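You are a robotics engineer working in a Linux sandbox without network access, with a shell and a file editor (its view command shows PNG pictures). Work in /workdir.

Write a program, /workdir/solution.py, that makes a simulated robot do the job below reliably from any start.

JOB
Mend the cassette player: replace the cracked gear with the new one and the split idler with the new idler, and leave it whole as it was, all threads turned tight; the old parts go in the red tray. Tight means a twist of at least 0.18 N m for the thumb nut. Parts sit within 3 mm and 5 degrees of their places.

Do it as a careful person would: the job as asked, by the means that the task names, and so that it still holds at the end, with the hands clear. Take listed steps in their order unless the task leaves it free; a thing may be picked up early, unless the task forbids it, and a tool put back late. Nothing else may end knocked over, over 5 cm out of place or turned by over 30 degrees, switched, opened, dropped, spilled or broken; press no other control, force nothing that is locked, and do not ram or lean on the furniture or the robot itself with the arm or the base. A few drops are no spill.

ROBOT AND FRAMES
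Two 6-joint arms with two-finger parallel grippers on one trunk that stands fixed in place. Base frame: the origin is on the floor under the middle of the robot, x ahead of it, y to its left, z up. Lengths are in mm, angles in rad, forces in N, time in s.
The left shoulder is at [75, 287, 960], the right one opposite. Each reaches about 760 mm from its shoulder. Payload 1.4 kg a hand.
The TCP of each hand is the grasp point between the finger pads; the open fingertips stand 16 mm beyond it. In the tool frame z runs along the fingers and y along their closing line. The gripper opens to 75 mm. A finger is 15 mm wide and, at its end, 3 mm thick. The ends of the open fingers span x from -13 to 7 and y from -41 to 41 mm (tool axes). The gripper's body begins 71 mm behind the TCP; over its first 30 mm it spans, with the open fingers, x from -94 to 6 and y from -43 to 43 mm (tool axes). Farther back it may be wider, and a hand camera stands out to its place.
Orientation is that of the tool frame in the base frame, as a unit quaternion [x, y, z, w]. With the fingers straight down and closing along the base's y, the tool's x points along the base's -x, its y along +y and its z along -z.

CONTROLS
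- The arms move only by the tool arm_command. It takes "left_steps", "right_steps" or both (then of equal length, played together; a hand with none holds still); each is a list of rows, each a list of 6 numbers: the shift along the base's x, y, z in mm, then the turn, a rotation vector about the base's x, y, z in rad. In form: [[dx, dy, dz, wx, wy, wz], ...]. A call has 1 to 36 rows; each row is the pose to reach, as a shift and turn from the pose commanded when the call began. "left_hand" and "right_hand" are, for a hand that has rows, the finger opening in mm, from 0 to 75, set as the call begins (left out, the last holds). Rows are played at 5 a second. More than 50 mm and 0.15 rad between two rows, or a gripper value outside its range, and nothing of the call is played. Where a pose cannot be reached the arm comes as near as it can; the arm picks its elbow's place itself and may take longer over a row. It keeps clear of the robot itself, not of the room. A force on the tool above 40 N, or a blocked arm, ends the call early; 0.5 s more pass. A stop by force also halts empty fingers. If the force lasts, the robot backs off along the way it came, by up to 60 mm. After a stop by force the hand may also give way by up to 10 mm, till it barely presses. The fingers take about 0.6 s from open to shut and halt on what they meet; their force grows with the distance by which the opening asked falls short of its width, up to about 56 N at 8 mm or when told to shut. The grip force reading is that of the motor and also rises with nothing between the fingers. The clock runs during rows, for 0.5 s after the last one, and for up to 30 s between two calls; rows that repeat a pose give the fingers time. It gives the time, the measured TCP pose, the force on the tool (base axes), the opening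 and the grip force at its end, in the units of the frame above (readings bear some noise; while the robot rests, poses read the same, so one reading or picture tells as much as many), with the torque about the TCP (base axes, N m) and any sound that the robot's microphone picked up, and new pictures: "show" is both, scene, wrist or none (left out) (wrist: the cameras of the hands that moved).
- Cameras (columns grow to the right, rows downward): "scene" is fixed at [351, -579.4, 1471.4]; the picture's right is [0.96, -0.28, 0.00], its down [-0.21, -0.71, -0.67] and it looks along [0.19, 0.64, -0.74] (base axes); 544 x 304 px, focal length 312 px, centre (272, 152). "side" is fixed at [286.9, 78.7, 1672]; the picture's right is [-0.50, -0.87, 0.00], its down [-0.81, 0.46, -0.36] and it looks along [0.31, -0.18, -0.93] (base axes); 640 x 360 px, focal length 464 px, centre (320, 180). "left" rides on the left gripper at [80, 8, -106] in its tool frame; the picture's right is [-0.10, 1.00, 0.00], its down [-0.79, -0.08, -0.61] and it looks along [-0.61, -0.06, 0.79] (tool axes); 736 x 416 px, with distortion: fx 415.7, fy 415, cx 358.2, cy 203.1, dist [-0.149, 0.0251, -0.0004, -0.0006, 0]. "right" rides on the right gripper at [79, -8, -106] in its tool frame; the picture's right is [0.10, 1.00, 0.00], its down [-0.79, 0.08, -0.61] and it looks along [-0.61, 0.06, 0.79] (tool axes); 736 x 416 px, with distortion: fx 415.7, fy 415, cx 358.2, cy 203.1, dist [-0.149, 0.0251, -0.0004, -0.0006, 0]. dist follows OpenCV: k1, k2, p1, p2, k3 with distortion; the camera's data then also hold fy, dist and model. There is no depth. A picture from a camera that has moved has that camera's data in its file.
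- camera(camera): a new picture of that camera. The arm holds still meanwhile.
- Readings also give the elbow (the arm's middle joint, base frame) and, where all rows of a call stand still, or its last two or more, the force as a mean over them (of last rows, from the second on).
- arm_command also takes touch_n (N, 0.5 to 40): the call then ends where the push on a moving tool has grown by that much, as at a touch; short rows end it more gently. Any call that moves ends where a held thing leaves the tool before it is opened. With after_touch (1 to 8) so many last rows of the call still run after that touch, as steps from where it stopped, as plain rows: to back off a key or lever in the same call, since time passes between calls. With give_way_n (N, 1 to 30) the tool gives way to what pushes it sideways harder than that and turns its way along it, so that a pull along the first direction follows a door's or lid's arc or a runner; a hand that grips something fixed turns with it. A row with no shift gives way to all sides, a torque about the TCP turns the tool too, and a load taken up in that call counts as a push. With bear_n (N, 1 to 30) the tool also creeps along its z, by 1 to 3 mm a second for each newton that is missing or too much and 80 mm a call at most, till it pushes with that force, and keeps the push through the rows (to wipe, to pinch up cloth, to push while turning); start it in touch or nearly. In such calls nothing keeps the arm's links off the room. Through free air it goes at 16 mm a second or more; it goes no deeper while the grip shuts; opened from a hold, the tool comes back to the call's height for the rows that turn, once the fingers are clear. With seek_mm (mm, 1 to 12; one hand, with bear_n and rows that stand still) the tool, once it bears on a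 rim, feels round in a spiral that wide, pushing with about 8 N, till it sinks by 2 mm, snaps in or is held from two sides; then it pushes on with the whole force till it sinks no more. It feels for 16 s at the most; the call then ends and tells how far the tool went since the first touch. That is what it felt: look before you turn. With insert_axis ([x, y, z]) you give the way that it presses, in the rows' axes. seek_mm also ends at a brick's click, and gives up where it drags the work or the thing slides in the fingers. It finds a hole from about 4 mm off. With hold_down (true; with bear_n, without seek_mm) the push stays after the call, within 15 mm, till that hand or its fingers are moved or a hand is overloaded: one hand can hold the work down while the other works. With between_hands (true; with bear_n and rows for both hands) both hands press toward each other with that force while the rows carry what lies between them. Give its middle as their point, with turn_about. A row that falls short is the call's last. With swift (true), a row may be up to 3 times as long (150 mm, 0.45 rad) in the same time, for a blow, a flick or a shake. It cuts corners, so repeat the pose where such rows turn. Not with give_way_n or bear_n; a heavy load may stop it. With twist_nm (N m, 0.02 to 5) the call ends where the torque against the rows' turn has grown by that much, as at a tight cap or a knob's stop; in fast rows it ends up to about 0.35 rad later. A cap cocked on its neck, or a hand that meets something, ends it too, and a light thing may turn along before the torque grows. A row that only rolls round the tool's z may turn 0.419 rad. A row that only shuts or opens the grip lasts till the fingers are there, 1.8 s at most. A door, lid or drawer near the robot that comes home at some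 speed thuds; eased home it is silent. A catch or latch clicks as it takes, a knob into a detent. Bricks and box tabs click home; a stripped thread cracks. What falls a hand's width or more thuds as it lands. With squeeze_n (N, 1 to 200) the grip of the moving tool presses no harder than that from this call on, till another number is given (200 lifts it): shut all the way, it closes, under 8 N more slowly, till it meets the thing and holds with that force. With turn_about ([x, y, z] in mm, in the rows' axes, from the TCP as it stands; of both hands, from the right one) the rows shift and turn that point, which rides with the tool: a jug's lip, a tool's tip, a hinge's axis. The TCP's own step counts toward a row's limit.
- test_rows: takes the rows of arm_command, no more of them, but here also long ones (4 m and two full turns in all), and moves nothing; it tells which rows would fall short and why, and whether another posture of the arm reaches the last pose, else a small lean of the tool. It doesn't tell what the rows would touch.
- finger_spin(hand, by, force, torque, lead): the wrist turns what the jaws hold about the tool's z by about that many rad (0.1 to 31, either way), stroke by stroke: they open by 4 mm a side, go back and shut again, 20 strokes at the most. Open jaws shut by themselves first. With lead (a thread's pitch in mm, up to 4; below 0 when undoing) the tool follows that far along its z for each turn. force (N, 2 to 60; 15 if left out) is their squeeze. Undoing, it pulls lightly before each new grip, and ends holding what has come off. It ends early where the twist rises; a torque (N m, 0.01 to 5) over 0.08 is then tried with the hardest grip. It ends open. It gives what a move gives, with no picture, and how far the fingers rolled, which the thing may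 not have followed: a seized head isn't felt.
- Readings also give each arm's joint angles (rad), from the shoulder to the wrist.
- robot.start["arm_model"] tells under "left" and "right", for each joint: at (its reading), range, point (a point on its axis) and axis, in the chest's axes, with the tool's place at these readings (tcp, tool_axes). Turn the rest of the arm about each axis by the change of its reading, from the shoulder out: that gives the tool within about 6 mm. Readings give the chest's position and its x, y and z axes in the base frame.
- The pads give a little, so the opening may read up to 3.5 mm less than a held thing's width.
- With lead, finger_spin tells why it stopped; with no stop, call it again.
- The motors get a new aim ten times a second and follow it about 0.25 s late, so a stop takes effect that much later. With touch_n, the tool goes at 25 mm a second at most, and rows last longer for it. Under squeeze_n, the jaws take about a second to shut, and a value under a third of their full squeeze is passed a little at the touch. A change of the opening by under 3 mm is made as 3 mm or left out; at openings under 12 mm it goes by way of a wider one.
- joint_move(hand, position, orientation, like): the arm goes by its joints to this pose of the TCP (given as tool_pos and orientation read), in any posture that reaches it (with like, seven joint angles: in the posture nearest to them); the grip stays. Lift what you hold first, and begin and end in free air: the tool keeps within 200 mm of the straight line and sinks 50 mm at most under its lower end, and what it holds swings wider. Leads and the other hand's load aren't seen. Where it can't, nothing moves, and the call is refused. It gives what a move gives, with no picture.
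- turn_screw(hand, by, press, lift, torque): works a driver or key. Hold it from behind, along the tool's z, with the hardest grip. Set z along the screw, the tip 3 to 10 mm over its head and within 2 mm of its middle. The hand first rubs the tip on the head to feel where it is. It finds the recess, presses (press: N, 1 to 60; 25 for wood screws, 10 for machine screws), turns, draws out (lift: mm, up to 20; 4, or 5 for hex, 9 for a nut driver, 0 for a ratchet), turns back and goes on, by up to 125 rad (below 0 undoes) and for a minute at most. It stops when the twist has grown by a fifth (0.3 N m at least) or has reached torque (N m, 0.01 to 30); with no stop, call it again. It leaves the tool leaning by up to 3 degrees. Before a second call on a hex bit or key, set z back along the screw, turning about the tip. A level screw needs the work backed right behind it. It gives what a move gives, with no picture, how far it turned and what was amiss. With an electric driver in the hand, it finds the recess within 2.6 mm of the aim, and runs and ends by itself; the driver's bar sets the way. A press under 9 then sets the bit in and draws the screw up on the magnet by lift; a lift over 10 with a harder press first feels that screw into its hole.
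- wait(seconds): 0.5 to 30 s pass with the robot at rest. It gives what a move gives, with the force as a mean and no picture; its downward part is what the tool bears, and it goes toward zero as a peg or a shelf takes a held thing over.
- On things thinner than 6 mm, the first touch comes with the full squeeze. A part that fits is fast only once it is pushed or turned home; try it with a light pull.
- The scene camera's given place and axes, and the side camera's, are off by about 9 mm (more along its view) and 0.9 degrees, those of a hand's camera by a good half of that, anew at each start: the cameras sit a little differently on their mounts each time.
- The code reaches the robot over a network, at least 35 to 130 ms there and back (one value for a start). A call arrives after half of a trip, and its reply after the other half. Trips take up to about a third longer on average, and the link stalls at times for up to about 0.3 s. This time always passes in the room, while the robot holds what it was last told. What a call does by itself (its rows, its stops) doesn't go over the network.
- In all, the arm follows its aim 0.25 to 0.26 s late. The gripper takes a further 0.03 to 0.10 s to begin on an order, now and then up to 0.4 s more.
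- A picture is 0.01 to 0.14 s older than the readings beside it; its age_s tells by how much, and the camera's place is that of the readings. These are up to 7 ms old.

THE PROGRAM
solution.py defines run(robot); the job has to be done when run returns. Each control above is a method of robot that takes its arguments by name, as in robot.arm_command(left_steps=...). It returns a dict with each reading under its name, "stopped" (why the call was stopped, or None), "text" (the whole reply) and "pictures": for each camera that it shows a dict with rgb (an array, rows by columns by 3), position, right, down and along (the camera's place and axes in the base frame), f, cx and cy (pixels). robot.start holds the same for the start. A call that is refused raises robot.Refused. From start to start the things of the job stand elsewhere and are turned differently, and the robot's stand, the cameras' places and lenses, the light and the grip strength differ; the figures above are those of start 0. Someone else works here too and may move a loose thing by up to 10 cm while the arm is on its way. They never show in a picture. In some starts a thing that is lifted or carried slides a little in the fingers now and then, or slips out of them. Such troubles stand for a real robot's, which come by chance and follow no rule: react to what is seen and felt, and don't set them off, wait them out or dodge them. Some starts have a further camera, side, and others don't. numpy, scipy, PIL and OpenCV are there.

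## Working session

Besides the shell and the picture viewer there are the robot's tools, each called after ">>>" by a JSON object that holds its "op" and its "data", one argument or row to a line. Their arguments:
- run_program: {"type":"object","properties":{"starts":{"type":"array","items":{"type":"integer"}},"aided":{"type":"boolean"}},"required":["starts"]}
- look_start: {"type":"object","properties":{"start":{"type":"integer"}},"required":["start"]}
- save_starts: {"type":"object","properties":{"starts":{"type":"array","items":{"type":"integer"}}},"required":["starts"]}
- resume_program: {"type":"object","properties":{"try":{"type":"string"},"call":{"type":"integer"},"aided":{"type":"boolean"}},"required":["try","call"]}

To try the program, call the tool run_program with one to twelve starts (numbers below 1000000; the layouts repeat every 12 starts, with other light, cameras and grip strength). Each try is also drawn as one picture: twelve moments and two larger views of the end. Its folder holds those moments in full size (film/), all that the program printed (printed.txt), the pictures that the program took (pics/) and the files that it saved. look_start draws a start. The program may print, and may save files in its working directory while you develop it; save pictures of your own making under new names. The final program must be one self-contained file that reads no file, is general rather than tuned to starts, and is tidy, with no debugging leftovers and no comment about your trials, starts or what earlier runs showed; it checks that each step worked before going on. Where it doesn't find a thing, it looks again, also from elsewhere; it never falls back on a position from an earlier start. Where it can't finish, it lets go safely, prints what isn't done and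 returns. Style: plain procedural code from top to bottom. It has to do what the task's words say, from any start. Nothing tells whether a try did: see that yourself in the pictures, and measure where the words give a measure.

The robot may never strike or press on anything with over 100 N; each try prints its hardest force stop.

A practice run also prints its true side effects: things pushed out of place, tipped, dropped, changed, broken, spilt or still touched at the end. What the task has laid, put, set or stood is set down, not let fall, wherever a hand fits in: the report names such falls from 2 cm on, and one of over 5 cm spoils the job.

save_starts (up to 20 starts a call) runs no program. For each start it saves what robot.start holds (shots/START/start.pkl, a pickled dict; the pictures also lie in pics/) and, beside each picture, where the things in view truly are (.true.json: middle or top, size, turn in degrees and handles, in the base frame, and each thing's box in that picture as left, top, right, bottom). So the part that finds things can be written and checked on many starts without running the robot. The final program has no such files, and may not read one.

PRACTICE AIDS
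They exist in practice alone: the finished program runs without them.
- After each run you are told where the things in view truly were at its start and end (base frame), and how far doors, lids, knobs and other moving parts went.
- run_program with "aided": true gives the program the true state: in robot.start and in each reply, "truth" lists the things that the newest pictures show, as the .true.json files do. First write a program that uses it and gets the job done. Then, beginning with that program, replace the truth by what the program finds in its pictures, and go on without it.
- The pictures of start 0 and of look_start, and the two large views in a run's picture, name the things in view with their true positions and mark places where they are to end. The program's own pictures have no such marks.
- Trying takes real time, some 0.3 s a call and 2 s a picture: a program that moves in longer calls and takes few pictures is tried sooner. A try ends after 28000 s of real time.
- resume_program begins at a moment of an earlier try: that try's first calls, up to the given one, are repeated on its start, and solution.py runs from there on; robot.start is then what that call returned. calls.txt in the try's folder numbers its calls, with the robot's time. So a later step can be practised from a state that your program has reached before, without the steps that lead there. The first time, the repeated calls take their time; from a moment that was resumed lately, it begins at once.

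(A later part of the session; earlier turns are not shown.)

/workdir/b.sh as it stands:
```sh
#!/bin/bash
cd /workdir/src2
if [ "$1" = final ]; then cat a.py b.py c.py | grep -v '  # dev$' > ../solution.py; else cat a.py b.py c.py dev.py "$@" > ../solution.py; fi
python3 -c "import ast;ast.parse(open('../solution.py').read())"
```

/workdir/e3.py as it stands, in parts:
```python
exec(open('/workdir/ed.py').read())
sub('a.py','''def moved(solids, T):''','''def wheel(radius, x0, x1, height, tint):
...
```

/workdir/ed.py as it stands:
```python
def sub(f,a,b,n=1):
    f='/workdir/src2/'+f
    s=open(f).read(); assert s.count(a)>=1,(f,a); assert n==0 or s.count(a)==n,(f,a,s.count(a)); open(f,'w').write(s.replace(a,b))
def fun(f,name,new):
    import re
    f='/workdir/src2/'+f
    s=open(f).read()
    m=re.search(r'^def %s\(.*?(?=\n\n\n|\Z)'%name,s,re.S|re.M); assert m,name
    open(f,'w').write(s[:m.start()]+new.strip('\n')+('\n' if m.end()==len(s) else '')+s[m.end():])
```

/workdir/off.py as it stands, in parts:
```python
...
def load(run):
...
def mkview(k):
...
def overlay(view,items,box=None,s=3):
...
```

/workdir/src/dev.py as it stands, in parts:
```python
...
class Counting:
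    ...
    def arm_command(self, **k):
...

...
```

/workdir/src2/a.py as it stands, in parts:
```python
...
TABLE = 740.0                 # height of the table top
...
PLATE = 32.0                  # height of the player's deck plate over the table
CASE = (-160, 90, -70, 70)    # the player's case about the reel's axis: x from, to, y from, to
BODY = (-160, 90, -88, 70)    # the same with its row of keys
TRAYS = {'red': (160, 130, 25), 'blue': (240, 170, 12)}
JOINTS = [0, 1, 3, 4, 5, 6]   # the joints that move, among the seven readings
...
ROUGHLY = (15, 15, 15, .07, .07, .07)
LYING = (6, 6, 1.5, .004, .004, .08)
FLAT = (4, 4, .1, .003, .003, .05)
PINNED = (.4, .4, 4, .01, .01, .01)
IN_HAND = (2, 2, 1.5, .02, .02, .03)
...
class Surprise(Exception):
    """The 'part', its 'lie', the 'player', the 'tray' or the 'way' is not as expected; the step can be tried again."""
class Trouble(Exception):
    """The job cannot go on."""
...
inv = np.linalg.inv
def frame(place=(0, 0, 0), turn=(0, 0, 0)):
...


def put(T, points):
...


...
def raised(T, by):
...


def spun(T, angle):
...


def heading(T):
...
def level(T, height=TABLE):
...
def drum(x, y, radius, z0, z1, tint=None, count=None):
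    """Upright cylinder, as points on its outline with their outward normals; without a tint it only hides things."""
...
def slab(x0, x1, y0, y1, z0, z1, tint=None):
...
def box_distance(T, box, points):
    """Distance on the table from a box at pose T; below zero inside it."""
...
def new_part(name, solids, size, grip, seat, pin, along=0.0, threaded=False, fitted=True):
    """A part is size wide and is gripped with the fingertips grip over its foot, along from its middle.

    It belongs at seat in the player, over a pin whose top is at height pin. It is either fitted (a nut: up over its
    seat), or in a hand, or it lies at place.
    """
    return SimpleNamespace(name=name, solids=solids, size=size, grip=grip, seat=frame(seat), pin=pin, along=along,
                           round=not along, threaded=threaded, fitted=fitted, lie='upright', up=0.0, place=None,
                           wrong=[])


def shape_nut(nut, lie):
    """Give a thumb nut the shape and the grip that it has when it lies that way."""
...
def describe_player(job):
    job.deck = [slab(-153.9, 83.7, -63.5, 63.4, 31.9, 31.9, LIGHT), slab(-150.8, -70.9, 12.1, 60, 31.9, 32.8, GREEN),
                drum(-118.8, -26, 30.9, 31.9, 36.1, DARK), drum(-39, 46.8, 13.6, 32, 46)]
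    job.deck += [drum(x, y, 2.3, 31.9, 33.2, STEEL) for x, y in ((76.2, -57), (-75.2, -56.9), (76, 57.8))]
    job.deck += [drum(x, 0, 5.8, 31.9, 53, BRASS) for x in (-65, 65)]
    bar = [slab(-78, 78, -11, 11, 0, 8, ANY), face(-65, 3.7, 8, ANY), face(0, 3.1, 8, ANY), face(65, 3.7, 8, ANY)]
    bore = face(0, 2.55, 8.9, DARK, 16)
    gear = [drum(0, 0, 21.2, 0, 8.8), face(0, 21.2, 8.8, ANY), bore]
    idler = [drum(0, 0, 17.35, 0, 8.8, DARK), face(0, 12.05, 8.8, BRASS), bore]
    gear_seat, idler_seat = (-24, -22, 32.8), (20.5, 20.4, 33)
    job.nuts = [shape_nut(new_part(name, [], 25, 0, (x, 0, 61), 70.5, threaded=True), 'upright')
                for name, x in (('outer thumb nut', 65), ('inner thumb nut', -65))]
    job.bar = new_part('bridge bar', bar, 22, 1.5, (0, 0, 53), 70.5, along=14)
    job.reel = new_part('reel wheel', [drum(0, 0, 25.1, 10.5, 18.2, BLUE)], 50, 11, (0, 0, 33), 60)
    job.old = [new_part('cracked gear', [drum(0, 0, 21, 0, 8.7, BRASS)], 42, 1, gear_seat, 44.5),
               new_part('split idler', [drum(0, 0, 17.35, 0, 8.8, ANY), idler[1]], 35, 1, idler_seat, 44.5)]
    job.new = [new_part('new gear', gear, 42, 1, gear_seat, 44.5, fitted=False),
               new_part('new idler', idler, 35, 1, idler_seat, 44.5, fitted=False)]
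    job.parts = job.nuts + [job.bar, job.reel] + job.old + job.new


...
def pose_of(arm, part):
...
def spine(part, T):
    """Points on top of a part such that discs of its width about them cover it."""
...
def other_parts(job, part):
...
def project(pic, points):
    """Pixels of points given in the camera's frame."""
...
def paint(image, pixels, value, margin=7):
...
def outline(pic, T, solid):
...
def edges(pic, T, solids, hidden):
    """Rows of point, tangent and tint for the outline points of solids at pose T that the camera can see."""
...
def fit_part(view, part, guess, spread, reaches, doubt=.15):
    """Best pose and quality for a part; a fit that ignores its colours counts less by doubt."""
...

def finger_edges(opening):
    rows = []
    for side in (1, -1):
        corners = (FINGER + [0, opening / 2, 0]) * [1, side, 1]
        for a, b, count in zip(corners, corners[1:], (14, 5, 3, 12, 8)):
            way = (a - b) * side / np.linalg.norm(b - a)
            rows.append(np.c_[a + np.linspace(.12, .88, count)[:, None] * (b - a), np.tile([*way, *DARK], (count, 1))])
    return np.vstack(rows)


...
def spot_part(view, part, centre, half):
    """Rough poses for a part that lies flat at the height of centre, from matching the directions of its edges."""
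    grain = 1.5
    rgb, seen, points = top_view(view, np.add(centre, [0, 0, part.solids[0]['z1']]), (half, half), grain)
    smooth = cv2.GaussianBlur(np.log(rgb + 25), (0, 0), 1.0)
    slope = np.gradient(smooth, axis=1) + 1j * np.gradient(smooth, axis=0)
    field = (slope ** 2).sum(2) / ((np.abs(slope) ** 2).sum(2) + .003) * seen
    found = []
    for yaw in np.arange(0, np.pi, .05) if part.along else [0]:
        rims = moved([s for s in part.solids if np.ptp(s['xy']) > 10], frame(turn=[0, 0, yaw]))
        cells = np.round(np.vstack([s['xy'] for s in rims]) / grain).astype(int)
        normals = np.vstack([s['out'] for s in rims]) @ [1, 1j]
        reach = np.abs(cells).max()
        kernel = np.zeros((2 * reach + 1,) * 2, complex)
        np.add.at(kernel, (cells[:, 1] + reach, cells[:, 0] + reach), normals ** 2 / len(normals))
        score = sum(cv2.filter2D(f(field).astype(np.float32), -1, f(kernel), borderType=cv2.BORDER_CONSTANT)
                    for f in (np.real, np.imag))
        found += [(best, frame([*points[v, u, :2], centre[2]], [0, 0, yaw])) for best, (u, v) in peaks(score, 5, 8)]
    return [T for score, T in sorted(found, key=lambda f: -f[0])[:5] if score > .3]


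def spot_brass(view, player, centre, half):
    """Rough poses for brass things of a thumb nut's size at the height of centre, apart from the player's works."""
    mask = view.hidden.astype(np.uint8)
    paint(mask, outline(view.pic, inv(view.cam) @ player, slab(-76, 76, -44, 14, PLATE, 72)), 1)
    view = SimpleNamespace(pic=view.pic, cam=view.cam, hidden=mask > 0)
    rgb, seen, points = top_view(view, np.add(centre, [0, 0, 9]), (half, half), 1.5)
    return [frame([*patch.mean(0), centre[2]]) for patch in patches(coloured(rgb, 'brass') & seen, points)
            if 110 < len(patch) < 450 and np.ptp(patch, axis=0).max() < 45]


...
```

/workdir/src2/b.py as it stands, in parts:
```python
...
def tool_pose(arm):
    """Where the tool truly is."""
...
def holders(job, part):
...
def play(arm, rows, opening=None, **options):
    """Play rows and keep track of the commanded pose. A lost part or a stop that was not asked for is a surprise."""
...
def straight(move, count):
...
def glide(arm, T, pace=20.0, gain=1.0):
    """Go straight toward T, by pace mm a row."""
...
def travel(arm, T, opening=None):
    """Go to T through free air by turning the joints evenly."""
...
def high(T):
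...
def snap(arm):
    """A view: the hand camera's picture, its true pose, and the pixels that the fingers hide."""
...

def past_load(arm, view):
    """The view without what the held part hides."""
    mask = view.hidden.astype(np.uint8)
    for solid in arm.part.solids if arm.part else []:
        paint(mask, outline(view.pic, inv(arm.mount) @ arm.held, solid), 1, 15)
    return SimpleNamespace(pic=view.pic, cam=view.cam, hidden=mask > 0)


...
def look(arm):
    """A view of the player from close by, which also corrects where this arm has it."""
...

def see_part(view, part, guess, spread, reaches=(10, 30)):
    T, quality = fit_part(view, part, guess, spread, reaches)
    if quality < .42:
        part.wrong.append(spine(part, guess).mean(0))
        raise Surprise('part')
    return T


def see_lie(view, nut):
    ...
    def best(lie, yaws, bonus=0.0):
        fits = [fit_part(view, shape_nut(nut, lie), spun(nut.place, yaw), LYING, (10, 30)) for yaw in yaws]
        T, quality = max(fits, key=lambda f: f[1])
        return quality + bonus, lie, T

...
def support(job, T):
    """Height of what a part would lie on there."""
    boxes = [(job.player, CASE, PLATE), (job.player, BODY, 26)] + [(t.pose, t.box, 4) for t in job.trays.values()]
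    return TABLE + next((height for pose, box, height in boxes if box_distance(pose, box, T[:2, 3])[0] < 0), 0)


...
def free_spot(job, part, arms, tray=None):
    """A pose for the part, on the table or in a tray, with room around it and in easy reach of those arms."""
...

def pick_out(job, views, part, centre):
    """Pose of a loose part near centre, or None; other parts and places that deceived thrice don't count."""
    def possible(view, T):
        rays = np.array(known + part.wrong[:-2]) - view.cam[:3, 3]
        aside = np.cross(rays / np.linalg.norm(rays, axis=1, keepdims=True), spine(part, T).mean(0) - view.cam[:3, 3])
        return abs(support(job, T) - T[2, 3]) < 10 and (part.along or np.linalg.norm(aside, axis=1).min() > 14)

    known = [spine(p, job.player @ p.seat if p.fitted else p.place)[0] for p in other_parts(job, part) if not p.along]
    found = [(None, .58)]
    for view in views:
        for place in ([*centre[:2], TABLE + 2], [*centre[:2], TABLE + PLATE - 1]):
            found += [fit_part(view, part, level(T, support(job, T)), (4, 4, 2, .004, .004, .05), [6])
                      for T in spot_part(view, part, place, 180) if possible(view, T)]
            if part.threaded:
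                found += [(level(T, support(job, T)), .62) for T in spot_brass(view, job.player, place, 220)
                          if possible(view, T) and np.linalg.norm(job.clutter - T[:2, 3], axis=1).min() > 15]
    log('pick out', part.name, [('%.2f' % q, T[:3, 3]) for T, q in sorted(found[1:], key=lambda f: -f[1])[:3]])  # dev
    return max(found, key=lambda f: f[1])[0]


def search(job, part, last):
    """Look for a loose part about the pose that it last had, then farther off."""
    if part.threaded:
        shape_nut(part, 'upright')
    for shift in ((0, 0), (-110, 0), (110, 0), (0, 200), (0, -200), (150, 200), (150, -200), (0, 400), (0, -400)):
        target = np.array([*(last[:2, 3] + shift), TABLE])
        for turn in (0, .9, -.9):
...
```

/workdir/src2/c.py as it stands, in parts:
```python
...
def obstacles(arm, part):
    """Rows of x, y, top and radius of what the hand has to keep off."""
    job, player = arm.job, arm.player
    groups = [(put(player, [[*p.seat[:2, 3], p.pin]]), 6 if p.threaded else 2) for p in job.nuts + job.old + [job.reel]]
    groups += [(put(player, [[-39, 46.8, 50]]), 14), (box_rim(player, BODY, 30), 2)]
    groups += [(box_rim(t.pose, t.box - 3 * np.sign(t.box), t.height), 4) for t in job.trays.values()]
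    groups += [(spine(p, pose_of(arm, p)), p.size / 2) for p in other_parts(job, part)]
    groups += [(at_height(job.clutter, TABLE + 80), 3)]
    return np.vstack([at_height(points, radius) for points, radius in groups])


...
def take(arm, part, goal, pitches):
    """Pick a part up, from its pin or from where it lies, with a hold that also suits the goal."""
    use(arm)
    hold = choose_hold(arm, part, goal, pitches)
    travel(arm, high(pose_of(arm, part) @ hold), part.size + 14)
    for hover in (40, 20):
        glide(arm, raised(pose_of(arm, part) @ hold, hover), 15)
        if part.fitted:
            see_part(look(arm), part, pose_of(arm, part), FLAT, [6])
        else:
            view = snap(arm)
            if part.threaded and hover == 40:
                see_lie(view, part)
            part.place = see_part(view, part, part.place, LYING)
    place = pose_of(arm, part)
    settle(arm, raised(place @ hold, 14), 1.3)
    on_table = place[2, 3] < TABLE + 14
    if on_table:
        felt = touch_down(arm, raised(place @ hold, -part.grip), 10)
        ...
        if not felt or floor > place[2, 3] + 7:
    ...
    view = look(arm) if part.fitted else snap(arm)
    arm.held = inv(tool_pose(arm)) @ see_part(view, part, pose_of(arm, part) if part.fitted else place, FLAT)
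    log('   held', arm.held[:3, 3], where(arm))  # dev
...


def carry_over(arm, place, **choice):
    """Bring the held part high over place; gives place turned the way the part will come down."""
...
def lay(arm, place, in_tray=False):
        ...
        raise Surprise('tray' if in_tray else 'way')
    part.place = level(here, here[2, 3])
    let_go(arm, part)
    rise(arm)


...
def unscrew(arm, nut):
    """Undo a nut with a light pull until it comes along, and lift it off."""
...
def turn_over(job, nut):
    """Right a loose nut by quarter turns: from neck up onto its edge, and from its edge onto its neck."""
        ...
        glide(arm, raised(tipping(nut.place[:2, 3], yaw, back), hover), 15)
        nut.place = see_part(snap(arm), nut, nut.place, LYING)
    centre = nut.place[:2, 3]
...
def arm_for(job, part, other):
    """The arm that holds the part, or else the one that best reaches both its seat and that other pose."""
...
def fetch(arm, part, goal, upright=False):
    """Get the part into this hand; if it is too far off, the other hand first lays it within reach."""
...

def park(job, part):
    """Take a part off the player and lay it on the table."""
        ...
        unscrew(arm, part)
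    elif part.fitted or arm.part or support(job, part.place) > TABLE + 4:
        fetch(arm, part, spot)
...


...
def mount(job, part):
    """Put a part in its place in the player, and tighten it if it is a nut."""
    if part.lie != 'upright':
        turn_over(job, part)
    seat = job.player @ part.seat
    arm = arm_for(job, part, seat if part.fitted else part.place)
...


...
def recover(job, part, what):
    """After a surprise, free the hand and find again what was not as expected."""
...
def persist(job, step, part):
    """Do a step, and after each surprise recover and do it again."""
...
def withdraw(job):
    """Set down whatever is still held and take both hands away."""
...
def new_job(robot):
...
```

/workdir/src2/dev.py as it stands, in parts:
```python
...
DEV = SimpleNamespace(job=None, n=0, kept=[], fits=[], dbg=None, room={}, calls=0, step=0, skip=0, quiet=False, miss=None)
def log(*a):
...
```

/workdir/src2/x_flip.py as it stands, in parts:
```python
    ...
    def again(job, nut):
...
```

View /workdir/v.png

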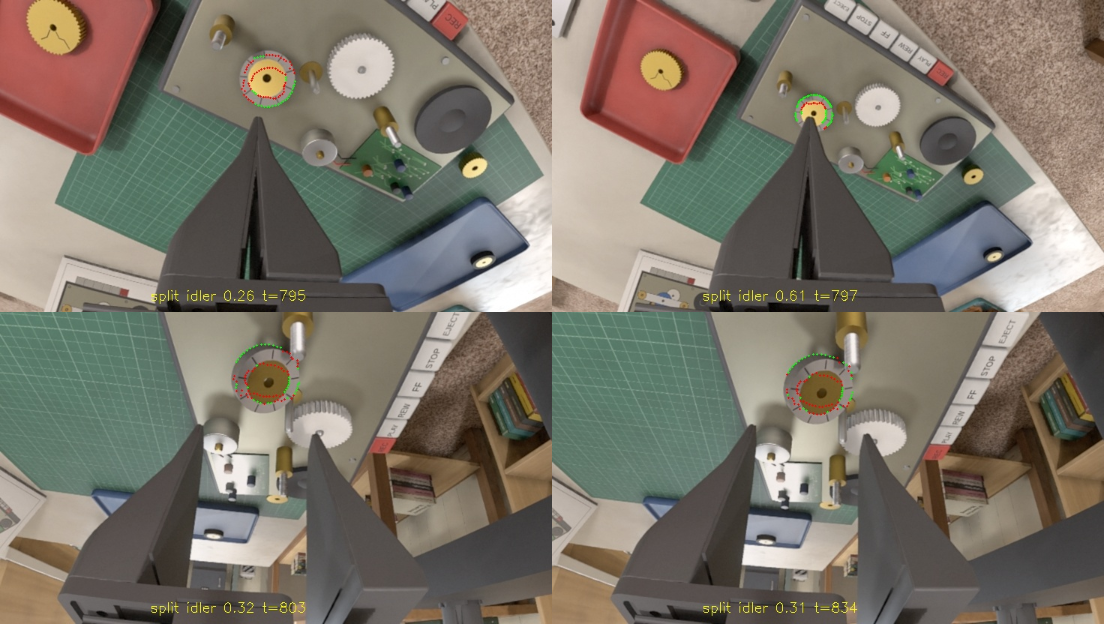

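```bash
cd /workdir; cat > tmp1.py <<'E'
exec(open('/workdir/ed.py').read())
sub('a.py',"LYING = (6, 6, 1.5, .004, .004, .08)\n","LYING = (6, 6, 1.5, .004, .004, .08)\nLEANING = (8, 8, 8, .2, .2, .08)\n",1)
sub('a.py',"""    seat), or in a hand, or it lies at place.
""","""    seat), or in a hand, or it lies at place; it is astray from when it was lost until it is laid down again.
""",1)
sub('a.py',"""                           wrong=[])""","""                           astray=False, wrong=[])""",1)
sub('a.py',"""def finger_edges(opening):""",'''def fit_loose(view, part, guess, reaches=(10, 30)):
    """As fit_part, for a loose part; one that is astray may lean on something."""
    fits = [fit_part(view, part, level(guess, guess[2, 3]), LYING, reaches)]
    if part.astray and part.lie != 'on edge':
        T, quality = fit_part(view, part, guess, LEANING, reaches)
        if T[2, 2] > .75 and -12 < T[2, 3] - guess[2, 3] < 25 and T[2, 3] > TABLE - 3:
            fits.append((T, quality - .08))
    return max(fits, key=lambda f: f[1])


def finger_edges(opening):''',1)
fun('b.py','see_part','''def see_part(view, part, guess, reaches=(10, 30)):
    T, quality = fit_part(view, part, guess, FLAT, reaches) if part.fitted else fit_loose(view, part, guess)
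    if quality < .42:
        part.wrong.append(spine(part, guess).mean(0))
        raise Surprise('part')
    return T
''')
sub('b.py',"fits = [fit_part(view, shape_nut(nut, lie), spun(nut.place, yaw), LYING, (10, 30)) for yaw in yaws]",
 "fits = [fit_loose(view, shape_nut(nut, lie), spun(nut.place, yaw)) for yaw in yaws]",1)
sub('b.py',"""            found += [fit_part(view, part, level(T, support(job, T)), (4, 4, 2, .004, .004, .05), [6])
""","""            found += [fit_loose(view, part, level(T, support(job, T)), [6, 14])
""",1)
sub('b.py',"""    found = [(None, .58)]
""","""    known.append(put(job.player, MOTOR))
    found = [(None, .58)]
""",1)
sub('b.py',"""    if part.threaded:
        shape_nut(part, 'upright')
    for shift""","""    part.astray = True
    if part.threaded:
        shape_nut(part, 'upright')
    for shift""",1)
sub('a.py',"TRAYS = {","MOTOR = (-39, 46.8, 46)       # the top of its motor\nTRAYS = {",1)
sub('a.py',"drum(-39, 46.8, 13.6, 32, 46)","drum(*MOTOR[:2], 13.6, PLATE, MOTOR[2])",1)
sub('c.py',"(put(player, [[-39, 46.8, 50]]), 14)","(put(raised(player, 4), [MOTOR]), 14)",1)
sub('c.py',"see_part(look(arm), part, pose_of(arm, part), FLAT, [6])","see_part(look(arm), part, pose_of(arm, part), [6])",1)
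sub('c.py',"part.place = see_part(view, part, part.place, LYING)","part.place = see_part(view, part, part.place)",2)
sub('c.py',"on_table = place[2, 3] < TABLE + 14\n","on_table = place[2, 3] < TABLE + 14 and place[2, 2] > .99\n",1)
sub('c.py',"pose_of(arm, part) if part.fitted else place, FLAT)","pose_of(arm, part) if part.fitted else place)",1)
sub('c.py',"see_part(snap(arm), nut, nut.place, LYING)","see_part(snap(arm), nut, nut.place)",1)
sub('c.py',"    part.place = level(here, here[2, 3])\n","    part.place, part.astray = level(here, here[2, 3]), False\n",1)
sub('c.py',"elif part.fitted or arm.part or support(job, part.place) > TABLE + 4:","elif part.fitted or arm.part or not lies_flat(job, part):",1)
sub('c.py',"""def park(job, part):""",'''def lies_flat(job, part):
    """Whether a loose part lies flat on the table or in a tray."""
    return support(job, part.place) < TABLE + 10 and part.place[2, 3] < TABLE + 10 and part.place[2, 2] > .99


def park(job, part):''',1)
sub('c.py',"""    if part.lie != 'upright':
        turn_over(job, part)
    seat =""","""    if part.astray and not part.fitted and not lies_flat(job, part):
        park(job, part)
    if part.lie != 'upright':
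        turn_over(job, part)
    seat =""",1)
E
python3 tmp1.py; grep -n "FLAT\|LYING" src2/[abc].py; cat > src2/x_drop.py <<'E'

def _run(robot):
    job = new_job(robot)
    DEV.skip = 0
    names, seed, count, over = open('/workdir/drop.txt').read().split()
    rng = np.random.default_rng(int(seed))
    def get(job, part):
        if part.astray and not part.fitted and not lies_flat(job, part):
            park(job, part)
        if part.lie != 'upright':
            turn_over(job, part)
        arm = arm_for(job, part, pose_of(arm_for(job, part, job.player), part))
        if part.fitted and part.threaded:
            unscrew(arm, part)
        fetch(arm, part, job.player @ part.seat)
    def truth(part):
        r = job.reply = robot.arm_command(right_steps=[[0] * 6] * 8, show='scene')
        return [(t['centre'], t['tilt']) for t in r['truth'] if part.threaded and t['name'] == 'thumb nut' or t['name'] == part.name.replace('new ', '')]
    for name in names.split(','):
        part = next(p for p in job.parts if p.name.replace(' ', '_') == name)
        try:
            persist(job, get, part)
            for k in range(int(count)):
                arm, = holders(job, part)
                mode = over if over != 'mix' else ['seat', 'player', 'table'][k % 3]
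                if mode == 'player':
                    xy = put(job.player, [rng.uniform(-80, 90), rng.uniform(-60, 20), 0])[:2]
                elif mode == 'seat':
                    xy = (job.player @ part.seat)[:2, 3] + rng.uniform(-3, 3, 2)
                else:
                    xy = free_spot(job, part, [arm])[:2, 3] + rng.uniform(-10, 10, 2)
                a = rng.uniform(0, 2 * np.pi)
                v = np.array([np.cos(a), np.sin(a), 0, 0, 0, 0]) * rng.uniform(0, 25) * (mode != 'seat')
                if mode == 'seat':
                    place = carry_over(arm, frame([*(xy - (job.player @ part.seat)[:2, 3]), 0]) @ arm.player @ part.seat)
                    glide(arm, raised(place, part.pin - part.seat[2, 3] + rng.uniform(12, 35)) @ inv(arm.held), 10)
                else:
                    travel(arm, high(frame([*(xy - 3 * v[:2]), TABLE], [0, 0, heading(tool_pose(arm) @ arm.held)]) @ inv(arm.held)))
                arm.part = None
                play(arm, straight(v * 5, 5), part.size + 10)
                part.place = tool_pose(arm) @ arm.held
                log('DROP', name, k, mode, truth(part))
                recover(job, part, 'part')
                persist(job, get, part)
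            persist(job, park, part)
        except Trouble as t:
            log('TROUBLE', t)
    withdraw(job)
E
cat > dr.sh <<'E'
d=$(ls -d /workdir/runs/* | tail -1); awk '/DROP/{printf "\n"; $1="";$3=""; printf "%s", $0} /pick out/{n++; printf "."} /SURPRISE/{printf " %s%s",$4,$2} /TROUBLE/{printf " TROUBLE"} /tipping/{printf " tip"} /bad grip/{printf " badgrip"} /   held/{printf " HELD"} /SAID/{printf " SAID"}' $d/log.txt | sed 's/\.0,/,/g' | cut -c1-260; echo; tail -2 $d/printed.txt | cut -c1-200
E
./b.sh; echo /workdir/runs/037_start30/ck7.pkl > resume.txt; grep -n "astray\|'wrong'" src2/dev.py
```

```text
src2/a.py:38:LYING = (6, 6, 1.5, .004, .004, .08)
src2/a.py:40:FLAT = (4, 4, .1, .003, .003, .05)
src2/a.py:349:    fits = [fit_part(view, part, level(guess, guess[2, 3]), LYING, reaches)]
src2/b.py:295:    T, quality = fit_part(view, part, guess, FLAT, reaches) if part.fitted else fit_loose(view, part, guess)
91:        p.__dict__.update({k: v for k, v in q.__dict__.items() if k not in ('up', 'fitted', 'place', 'wrong')})
```

```bash
cd /workdir; cat > tmp1.py <<'E'
exec(open('/workdir/ed.py').read())
fun('a.py','fit_loose','''def fit_loose(view, part, guess, spread, reaches=(10, 30)):
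    """As fit_part, but a part that is astray may also lean on something."""
    if part.fitted or not part.astray:
        return fit_part(view, part, guess, spread, reaches)
    fits = [fit_part(view, part, level(guess, guess[2, 3]), spread, reaches)]
    if part.lie != 'on edge':
        T, quality = fit_part(view, part, guess, LEANING, reaches)
        if T[2, 2] > .75 and -12 < T[2, 3] - guess[2, 3] < 25 and T[2, 3] > TABLE - 3:
            fits.append((T, quality - .08))
    return max(fits, key=lambda f: f[1])
''')
fun('b.py','see_part','''def see_part(view, part, guess, spread, reaches=(10, 30)):
    T, quality = fit_loose(view, part, guess, spread, reaches)
    if quality < .42:
        part.wrong.append(spine(part, guess).mean(0))
        raise Surprise('part')
    return T
''')
sub('b.py',"spun(nut.place, yaw)) for yaw","spun(nut.place, yaw), LYING) for yaw",1)
sub('b.py',"level(T, support(job, T)), [6, 14])","level(T, support(job, T)), (4, 4, 2, .004, .004, .05), [6, 14])",1)
sub('c.py',"see_part(look(arm), part, pose_of(arm, part), [6])","see_part(look(arm), part, pose_of(arm, part), FLAT, [6])",1)
sub('c.py',"part.place = see_part(view, part, part.place)","part.place = see_part(view, part, part.place, LYING)",2)
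sub('c.py',"pose_of(arm, part) if part.fitted else place)","pose_of(arm, part) if part.fitted else place, FLAT)",1)
sub('c.py',"see_part(snap(arm), nut, nut.place)","see_part(snap(arm), nut, nut.place, LYING)",1)
sub('c.py',"if part.astray and not part.fitted and not lies_flat","if not part.fitted and not lies_flat",1)
sub('x_drop.py',"if part.astray and not part.fitted and not lies_flat","if not part.fitted and not lies_flat",1)
E
python3 tmp1.py; ./b.sh; cat > src2/x_two.py <<'E'

_p2 = persist
def persist(job, step, part):
    if DEV.step > DEV.skip + 0 and DEV.skip: raise Trouble('enough')
    return _p2(job, step, part)
E
./b.sh x_two.py
```

```text
(no output)
```

>>> {"op": "resume_program", "data": {
  "try": "037_start30",
  "call": 448,
  "aided": true
}}

```text
start 30: the program ran to its end; ended at 809 s after 29 calls; force stops 0; side effects: none; picture: runs/038_start30/film.png
truly, at the start (base frame, mm): cassette player middle [524.0, 75.0, 776.0], turned -53.0 degrees; gear middle [460.0, 315.0, 748.0], turned -90.0 degrees; idler middle [470.0, 384.0, 748.0], turned 94.0 degrees; reel wheel middle [552.0, 53.0, 782.0], turned -53.0 degrees; bridge bar middle [552.0, 53.0, 797.0], turned -53.0 degrees; thumb nut middle [513.0, 105.0, 808.0], turned -53.0 degrees; thumb nut middle [591.0, 0.0, 808.0], turned -53.0 degrees; cracked gear middle [520.0, 59.0, 777.0], turned -53.0 degrees; split idler middle [581.0, 48.0, 777.0], turned -53.0 degrees; deck scrap top [534.0, -183.0, 744.0], turned -85.0 degrees; red tray middle [534.0, -183.0, 752.0], turned -85.0 degrees; blue tray middle [525.0, 335.0, 746.0], turned -90.0 degrees
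truly, at the end (base frame, mm): cassette player middle [409.0, 15.0, 776.0], turned -81.0 degrees; gear middle [398.0, 2.0, 777.0], turned -145.0 degrees; idler middle [470.0, 383.0, 748.0], turned 94.0 degrees; reel wheel middle [395.0, -236.0, 749.0], turned -48.0 degrees; bridge bar middle [478.0, -303.0, 744.0], turned 178.0 degrees; thumb nut middle [393.0, 185.0, 747.0], turned -81.0 degrees; thumb nut middle [395.0, -163.0, 747.0], turned -122.0 degrees; cracked gear middle [518.0, -183.0, 748.0], turned 165.0 degrees; split idler middle [566.0, -153.0, 748.0], turned -32.0 degrees; deck scrap top [535.0, -183.0, 744.0], turned -85.0 degrees; blue tray middle [525.0, 334.0, 746.0], turned -90.0 degrees; red tray middle [535.0, -183.0, 752.0], turned -85.0 degrees; yellow tub middle [660.0, -442.0, 762.0], turned -90.0 degrees
Stopped: enough. Not done: fit the new idler; put back the reel wheel; put back the bridge bar; screw the outer thumb nut on tight; screw the inner thumb nut on tight; check the cracked gear in the red tray; check the split idler in the red tray; move the player back.
```

```bash
cd /workdir; d=$(ls -d runs/* | tail -1); sed 's/np.float64//g;s/array//g;s/  */ /g' $d/log.txt | cut -c1-150 | tail -n +9 | head -32
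```

```text
 785 #144 see split idler 0.76 0.63 0.76 0.63 [-0.1 -0.3 0. -0.1 -0. -0. ]
 785 #144 held [ 1.4 0.1 16.4] tip [21.5 21.1 34. ] ax [12.9 18.5] yaw 54 q2 1.45 q5 1.06 w 33.7 F [-0.9, -0.4, -0.6] Mz 0.05 lead [-0.5 -1.4 0.2 -0.1
 791 #145 see split idler 0.21 0.25 0.77 0.79 [-1. -0.6 -6. -0.7 2.4 0. ]
 791 #145 red 186 186 676
 800 #145 steps 5.2/-2 3.7/-2 3.6/-3 0.5/-6 0.4/-10 0.2/-14
 800 #145 lay split idler True [ 1.8 0.9 -1.7] [ -2.6 -2.3 -13.5] [ 563.8 -149.1 742.3]
 808 #145 END cpu 3 calls 477 pics 4
```

```bash
cd /workdir; ./b.sh x_drop.py; echo "split_idler,new_idler,reel_wheel,bridge_bar 1 6 mix" > drop.txt
```

```text
(no output)
```

>>> {"op": "resume_program", "data": {
  "try": "037_start30",
  "call": 448,
  "aided": true
}}

```text
start 30: the program ran to its end; ended at 2386 s after 1193 calls; force stops 0; side effects: deck old idler was dropped, not set down; picture: runs/039_start30/film.png
truly, at the start (base frame, mm): cassette player middle [524.0, 75.0, 776.0], turned -53.0 degrees; gear middle [460.0, 315.0, 748.0], turned -90.0 degrees; idler middle [470.0, 384.0, 748.0], turned 94.0 degrees; reel wheel middle [552.0, 53.0, 782.0], turned -53.0 degrees; bridge bar middle [552.0, 53.0, 797.0], turned -53.0 degrees; thumb nut middle [513.0, 105.0, 808.0], turned -53.0 degrees; thumb nut middle [591.0, 0.0, 808.0], turned -53.0 degrees; cracked gear middle [520.0, 59.0, 777.0], turned -53.0 degrees; split idler middle [581.0, 48.0, 777.0], turned -53.0 degrees; deck scrap top [534.0, -183.0, 744.0], turned -85.0 degrees; red tray middle [534.0, -183.0, 752.0], turned -85.0 degrees; blue tray middle [525.0, 335.0, 746.0], turned -90.0 degrees
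truly, at the end (base frame, mm):
```

```bash
cd /workdir; ./dr.sh
```

```text
 HELD
 #144  split_idler 0 seat [([447, -35, 777.0], 0)] part#144 HELD
 #152  split_idler 1 player [([466, -29, 777.0], 2)] part#152.. HELD HELD SAID
 #168  split_idler 2 table [([384, -280, 744.0], 0)] part#168. part#172. HELD
 #182  split_idler 3 seat [([451, -39, 787.0], 40)] part#182.. HELD HELD
 #198  split_idler 4 player [([383, 41, 776.0], 0)] part#198. HELD HELD SAID
 #212  split_idler 5 table [([698, -266, 74.0], 180)] part#212........................... TROUBLE HELD
 #331  new_idler 0 seat [([449, -40, 787.0], 40)] part#331. part#341. part#351 HELD
 #359  new_idler 1 player [([396, 78, 780.0], 0)] part#359. HELD HELD
 #375  new_idler 2 table [([437, -193, 744.0], 0)] part#375.. HELD
 #389  new_idler 3 seat [([447, -31, 787.0], 40)] part#389. HELD HELD
 #405  new_idler 4 player [([474, -83, 776.0], 0)] part#405.. HELD HELD
 #419  new_idler 5 table [([379, -171, 754.0], 146)] part#419. HELD HELD HELD
 #439  reel_wheel 0 seat [] part#439. HELD HELD
 #457  reel_wheel 1 player [] part#457. HELD HELD
 #475  reel_wheel 2 table [] part#475. HELD
 #489  reel_wheel 3 seat [] part#489. HELD HELD
 #507  reel_wheel 4 player [] part#507. HELD HELD
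 #521  reel_wheel 5 table [] part#521. HELD HELD HELD
 #543  bridge_bar 0 seat [] part#543.. badgrip part#573. part#585. badgrip part#591. badgrip part#601. badgrip part#609. badgrip part#619. badgrip part#627... badgrip part#657. badgrip part#665. badgrip TROUBLE TROUBLE
```

```bash
cd /workdir/runs/039_start30; python3 - <<'E'
import cv2,numpy as np,pickle
ims=[cv2.resize(cv2.imread('d%03d.jpg'%n),(490,277)) for n in (456,488,520,567,572,590)]
cv2.imwrite('/workdir/v.png',np.vstack([np.hstack(ims[:3]),np.hstack(ims[3:])]))
K=pickle.load(open('kept.pkl','rb'))
last={}
for k in K:
    for t in k['truth'] or []:
        if t['name'] in('reel wheel','bridge bar'):
            s=(t['centre'],t['tilt'])
            if k['n']>430 and not k['part'] and (t['name'] not in last or np.abs(np.subtract(last[t['name']][0],s[0])).max()>3): print(k['n'],t['name'],s); last[t['name']]=s
E
awk '/DROP bridge/{p=1} p' log.txt | sed 's/np.float64//g;s/array//g;s/  */ /g' | cut -c1-150 | grep -v "see bridge bar 0.[0-3]" | head -24
```

```text
434 reel wheel ([395.0, -236.0, 749.0], 0)
434 bridge bar ([478.0, -303.0, 744.0], 0)
2137 #543 DROP bridge_bar 0 seat []
2137 #543 SURPRISE part tip [ 8.8 2.9 101.3] ax [-12. -0.2] yaw 180 q2 1.23 q5 -1.08 w 32.6 F [-0.4, -1.0, 0.1] Mz 0.03 lead [ 0.2 1.4 -3.3 0. -0.2 0.
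2143 #544 look 0.76 [-0.2 -0.2 -0. -0.1 0. 0.1]
2143 #545 sits False 0.34 up 2.0
2145 #546 see bridge bar 0.44 0.29 0.44 0.29 [ 1.3 -0.5 1.3 0. -0.1 -1.6]
2145 #547 see bridge bar 0.48 0.33 0.48 0.33 [ 7.7 0. -2.9 1.5 -9.4 -1. ]
2145 #548 see bridge bar 0.42 0.27 0.49 0.34 [ 5.1 1.6 -2.1 -0. 0.1 -2.5]
2145 #549 see bridge bar 0.52 0.37 0.53 0.38 [11.1 2.1 -9.9 11.2 -3. -1.7]
2145 #550 see bridge bar 0.44 0.29 0.44 0.29 [ 1.2 -0.5 1.6 0. -0.1 1.2]
2145 #551 see bridge bar 0.45 0.30 0.49 0.34 [ 6. -0.6 -0.9 -1.7 -7.6 1.6]
2145 #552 see bridge bar 0.54 0.39 0.53 0.38 [-1.6 1.4 3. 0. 0. -0.5]
2145 #553 see bridge bar 0.56 0.41 0.58 0.43 [ -1.4 -3. 4.6 -15.7 -1.1 -3.5]
2145 #554 see bridge bar 0.50 0.35 0.55 0.40 [ 2.8 1.5 -1. -0.1 0. 2.3]
2145 #555 see bridge bar 0.51 0.36 0.52 0.37 [ 1.7 1.6 1.3 2.7 -3.4 1.7]
2145 #556 see bridge bar 0.53 0.38 0.55 0.40 [-1.7 1.5 -1.2 -0.1 0. -0.6]
2145 #557 see bridge bar 0.58 0.43 0.51 0.36 [ 0.6 1.4 -6. 7.1 -0.1 0.8]
2145 #558 see bridge bar 0.57 0.42 0.56 0.41 [-0.2 -2.7 -0.3 -0.1 0. -0.5]
2145 #559 see bridge bar 0.60 0.45 0.60 0.45 [-1.3 -5.7 8.5 -3.6 -1.5 -1.2]
2145 #559 pick out bridge bar [('0.57', ([342.9, -40.9, 765.7])), ('0.55', ([335.4, 3.9, 764.8])), ('0.55', ([335.4, 3.8, 765. ]))]
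2150 #560 see bridge bar 0.62 0.47 0.62 0.47 [-1.3 -0.2 -2.6 0. 0.1 0.2]
2150 #561 see bridge bar 0.64 0.49 0.63 0.48 [-0.1 0.5 0.3 4.7 -1.1 -0.7]
2150 #562 see bridge bar 0.54 0.39 0.54 0.39 [-1.5 1.5 -1.4 0.1 0.1 0.3]
2150 #563 see bridge bar 0.60 0.45 0.63 0.48 [-3.2 3.9 -7.4 -4.9 6.3 0.4]
2150 #564 see bridge bar 0.62 0.47 0.62 0.47 [-0.8 2.7 -0.4 0.1 0.1 -0. ]
```

View /workdir/v.png

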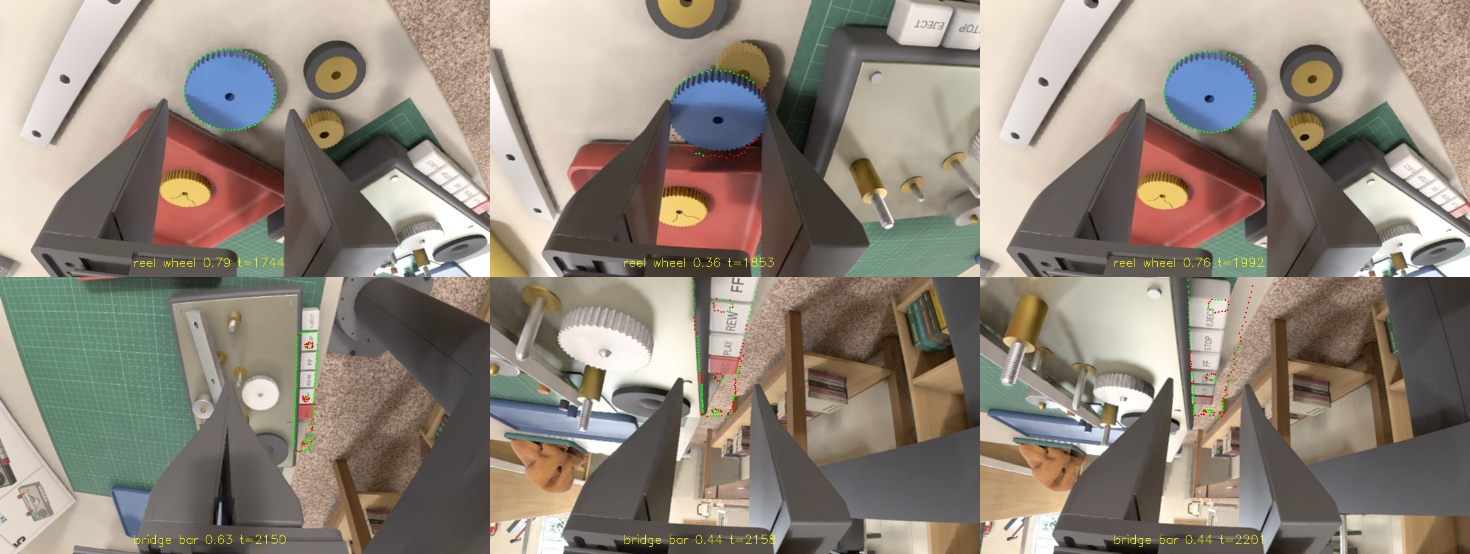

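```bash
cd /workdir; cat > t8.py <<'E'
exec(open('off.py').read())
import time
K=load('039_start30')
job=pickle.load(open('runs/037_start30/ck7.pkl','rb'))[0]
fresh=SimpleNamespace(); describe_player(fresh); bar=fresh.bar; bar.fitted=False; bar.astray=True
ims=[]
for i,k in enumerate(K):
    if k['n']<545 or k['tool'][2,3]<880: continue
    v=mkview(k); P=k['player']
    c=spot_part(v,bar,[*P[:2,3],TABLE+PLATE-1],180)
    res=[]
    for T in c:
        T2,q=fit_loose(v,bar,level(T,support(job,T)),(4,4,2,.004,.004,.05),[6,14]); R=inv(P)@T2
        res.append('%.2f %s %.0f'%(q,R[:3,3].round(),np.degrees(heading(R))%180))
    best=(None,0)
    for y in (22,30,38):
      for z in (34,42):
        for roll in (-.6,0,.6):
          g=P@frame([10,y,z],[0,0,.1])@frame(turn=[roll,0,0])
          f=fit_part(v,bar,g,LEANING,[14,30])
          if f[1]>best[1]: best=f
    R=inv(P)@best[0]
    print(i,k['n'],res,'\n    TRUE? %.2f'%best[1],R[:3,3],np.degrees(Rotation.from_matrix(R[:3,:3]).as_rotvec()))
    pts=put(best[0],edges(v.pic,inv(v.cam)@best[0],bar.solids,v.hidden)[:,:3])
    u=project(v.pic,put(inv(v.cam),P[:3,3])).astype(int); x0=int(np.clip(u[0]-180,0,376)); y0=int(np.clip(u[1]-150,0,116))
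    ims.append(cv2.resize(overlay(v,[(pts,(0,0,255))],(x0,y0,x0+360,y0+300),2),(480,400)))
    if len(ims)==3: break
cv2.imwrite('v.png',np.hstack(ims))
E
python3 t8.py
```

```text
186 545 ['0.55 [-36. -80.  25.] 180', '0.53 [-13. -81.  29.] 180', '0.58 [ 10. -80.  25.] 180', '0.44 [101.  71.   1.] 86', '0.55 [-36. -80.  24.] 180'] 
    TRUE? 0.77 [ 8.  25.9 30.7] [-61.7  -5.5   4. ]
187 559 ['0.62 [ 16. -76.  23.] 0', '0.62 [ 34. -76.  25.] 0', '0.60 [-14. -76.  22.] 0', '0.60 [-37. -76.  24.] 0', '0.63 [-60. -76.  25.] 1'] 
    TRUE? 0.59 [ 5.4 25.1 48.3] [-62.3  -5.2   5.8]
190 573 ['0.62 [-25. -84.  26.] 180', '0.60 [-47. -84.  26.] 180', '0.64 [ -4. -84.  25.] 180', '0.63 [ -4. -84.  25.] 180', '0.55 [-65. -83.  27.] 179'] 
    TRUE? 0.72 [ 1.3 19.6 37.9] [-33.6   0.3   8.3]
```

View /workdir/v.png

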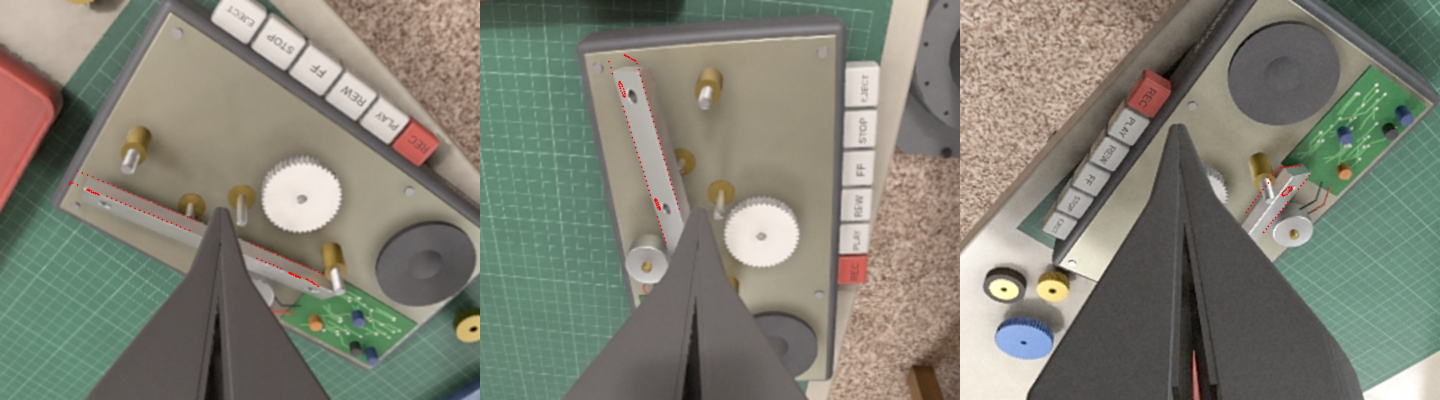

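```bash
cd /workdir; cat > tmp1.py <<'E'
exec(open('/workdir/ed.py').read())
sub('a.py',"return [T for score, T in sorted(found, key=lambda f: -f[0])[:5] if score > .3]","return [T for score, T in sorted(found, key=lambda f: -f[0]) if score > .3]",1)
sub('a.py',"BODY = (-160, 90, -88, 70)    # the same with its row of keys\n","KEYS = (-72, 70, -88, -70)    # its row of keys\nBODY = (-160, 90, -88, 70)    # both together\n",1)
sub('a.py',"(job.player, BODY, 26)","(job.player, KEYS, 26)",0) if False else None
sub('b.py',"(job.player, BODY, 26)","(job.player, KEYS, 26)",1)
sub('a.py',"def finger_edges(opening):",'''def without(view, T, solids, margin=7):
    """The view without what solids at pose T hide."""
    mask = view.hidden.astype(np.uint8)
    for solid in solids:
        paint(mask, outline(view.pic, inv(view.cam) @ T, solid), 1, margin)
    return SimpleNamespace(pic=view.pic, cam=view.cam, hidden=mask > 0)


def finger_edges(opening):''',1)
sub('a.py',"""    mask = view.hidden.astype(np.uint8)
    paint(mask, outline(view.pic, inv(view.cam) @ player, slab(-76, 76, -44, 14, PLATE, 72)), 1)
    view = SimpleNamespace(pic=view.pic, cam=view.cam, hidden=mask > 0)
""","""    view = without(view, player, [slab(-76, 76, -44, 14, PLATE, 72)])
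""",1)
fun('b.py','past_load','''def past_load(arm, view):
    return without(view, tool_pose(arm) @ arm.held, arm.part.solids, 15) if arm.part else view
''')
fun('b.py','pick_out','''def pick_out(job, views, part, centre):
    """Pose of a loose part near centre, or None; other things and places that deceived thrice don't count."""
    def distinct(view, T):
        if part.along:
            return np.median(box_distance(job.player, KEYS, spine(part, T))) > 10
        rays = np.array(known + part.wrong[:-2]) - view.cam[:3, 3]
        aside = np.cross(rays / np.linalg.norm(rays, axis=1, keepdims=True), spine(part, T)[0] - view.cam[:3, 3])
        return np.linalg.norm(aside, axis=1).min() > 14

    def possible(view, poses):
        return [level(T, support(job, T)) for T in poses if abs(support(job, T) - T[2, 3]) < 10 and distinct(view, T)]

    known = [spine(p, job.player @ p.seat if p.fitted else p.place)[0] for p in other_parts(job, part) if not p.along]
    known.append(put(job.player, MOTOR))
    found = [(None, .58)]
    for view in views:
        for place in ([*centre[:2], TABLE + 2], [*centre[:2], TABLE + PLATE - 1]):
            fits = [fit_loose(view, part, T, (4, 4, 2, .004, .004, .05), (6, 14))
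                    for T in possible(view, spot_part(view, part, place, 180))[:6]]
            found += [(T, quality) for T, quality in fits if distinct(view, T)]
            if part.threaded:
                found += [(T, .62) for T in possible(view, spot_brass(view, job.player, place, 220))
                          if np.linalg.norm(job.clutter - T[:2, 3], axis=1).min() > 15]
    log('pick out', part.name, [('%.2f' % q, T[:3, 3]) for T, q in sorted(found[1:], key=lambda f: -f[1])[:3]])  # dev
    return max(found, key=lambda f: f[1])[0]
''')
E
python3 tmp1.py; ./b.sh x_drop.py; echo "bridge_bar 3 6 mix" > drop.txt; sed -i "s/mode = over if over != 'mix' else \['seat', 'player', 'table'\]\[k % 3\]/mode = over if over != 'mix' else ['table', 'player', 'seat'][k % 3]/" src2/x_drop.py; ./b.sh x_drop.py
```

```text
(no output)
```

>>> {"op": "resume_program", "data": {
  "try": "037_start30",
  "call": 448,
  "aided": true
}}

```text
start 30: the program ran to its end; ended at 993 s after 182 calls; force stops 0; side effects: none; picture: runs/040_start30/film.png
truly, at the start (base frame, mm): cassette player middle [524.0, 75.0, 776.0], turned -53.0 degrees; gear middle [460.0, 315.0, 748.0], turned -90.0 degrees; idler middle [470.0, 384.0, 748.0], turned 94.0 degrees; reel wheel middle [552.0, 53.0, 782.0], turned -53.0 degrees; bridge bar middle [552.0, 53.0, 797.0], turned -53.0 degrees; thumb nut middle [513.0, 105.0, 808.0], turned -53.0 degrees; thumb nut middle [591.0, 0.0, 808.0], turned -53.0 degrees; cracked gear middle [520.0, 59.0, 777.0], turned -53.0 degrees; split idler middle [581.0, 48.0, 777.0], turned -53.0 degrees; deck scrap top [534.0, -183.0, 744.0], turned -85.0 degrees; red tray middle [534.0, -183.0, 752.0], turned -85.0 degrees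; blue tray middle [525.0, 335.0, 746.0], turned -90.0 degrees
truly, at the end (base frame, mm): cassette player middle [409.0, 15.0, 776.0], turned -81.0 degrees; gear middle [398.0, 2.0, 777.0], turned -145.0 degrees; idler middle [470.0, 383.0, 748.0], turned 94.0 degrees; reel wheel middle [377.0, -237.0, 749.0], turned 64.0 degrees; bridge bar middle [471.0, -270.0, 744.0], turned 179.0 degrees; thumb nut middle [393.0, 185.0, 747.0], turned -81.0 degrees; thumb nut middle [395.0, -163.0, 747.0], turned -122.0 degrees; cracked gear middle [524.0, -180.0, 748.0], turned 167.0 degrees; split idler middle [447.0, -35.0, 777.0], turned -81.0 degrees; deck scrap top [542.0, -179.0, 744.0], turned -83.0 degrees; blue tray middle [525.0, 334.0, 746.0], turned -90.0 degrees; red tray middle [542.0, -179.0, 752.0], turned -83.0 degrees; yellow tub middle [660.0, -442.0, 762.0], turned -90.0 degrees
```

```bash
cd /workdir; ./dr.sh
```

```text
 HELD SAID
 #141  bridge_bar 0 table [([471, -270, 744.0], 0)] part#141. part#157. part#173. part#189. part#205. part#221. part#237. part#253. part#269. part#285. TROUBLE TROUBLE
```

```bash
cd /workdir/runs/040_start30; awk '/DROP bridge/{p=1} p' log.txt | sed 's/np.float64//g;s/array//g;s/  */ /g' | cut -c1-170 | grep -v "see bridge bar 0.[0-5]" | sed -n '8,22p'; python3 - <<'E'
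import cv2,numpy as np,pickle
ims=[cv2.resize(cv2.imread('d%03d.jpg'%n),(490,277)) for n in (142,154,157)]
cv2.imwrite('/workdir/v.png',np.hstack(ims[:3]))
E
```

```text
 802 #153 see bridge bar 0.74 0.59 0.74 0.59 [ 2.5 6.6 -6.5 2.6 -1.2 2.8]
 802 #153 pick out bridge bar [('0.73', ([ 470.7, -266.2, 736.6])), ('0.73', ([ 470.7, -266.2, 736.6])), ('0.73', ([ 470.6, -266.3, 736.9]))]
 802 #153 === step 1 get bridge bar call 474
 802 #153 take bridge bar right pitch 0.1 cost 28.0 d 390 turn -0.1
 807 #154 see bridge bar 0.75 0.60 0.75 0.60 [-0.4 -0.3 1.9 0. 0.2 0.2]
 807 #155 see bridge bar 0.77 0.62 0.77 0.62 [-1.2 -0.1 2.9 1.1 1. 0.2]
 810 #156 see bridge bar 0.77 0.62 0.77 0.62 [ 0.3 -0.1 -0.5 0. 0.2 0. ]
 810 #157 see bridge bar 0.78 0.63 0.78 0.63 [-0.1 0. -0.1 1. 0.6 0. ]
 816 #157 steps 0.5/-33 0.1/-37
 816 #157 floor True 21.9 19.9 [ 1.1 -0.8 -36.7]
 816 #157 SURPRISE part tip [252.1 -10. 20.2] ax [0.8 5.7] yaw 81 q2 1.62 q5 0.05 w 36.0 F [-8.9, -1.8, 17.4] Mz 0.12 lead [ 1.1 -0.8 -36.7 -0.5 -0.1 -0.7] [('bridge bar'
 822 #158 see bridge bar 0.73 0.58 0.73 0.58 [-0.8 1.5 0.6 -0. 0. 0.9]
 822 #159 see bridge bar 0.74 0.59 0.75 0.60 [-0. 1.4 -2.1 -6.3 0.7 0.9]
 822 #160 see bridge bar 0.75 0.60 0.73 0.58 [-0.6 -4.4 0.4 -0. 0. -4.8]
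 822 #161 see bridge bar 0.76 0.61 0.75 0.60 [-0.1 -4.6 -1.7 -5.3 0.6 -4.8]
```

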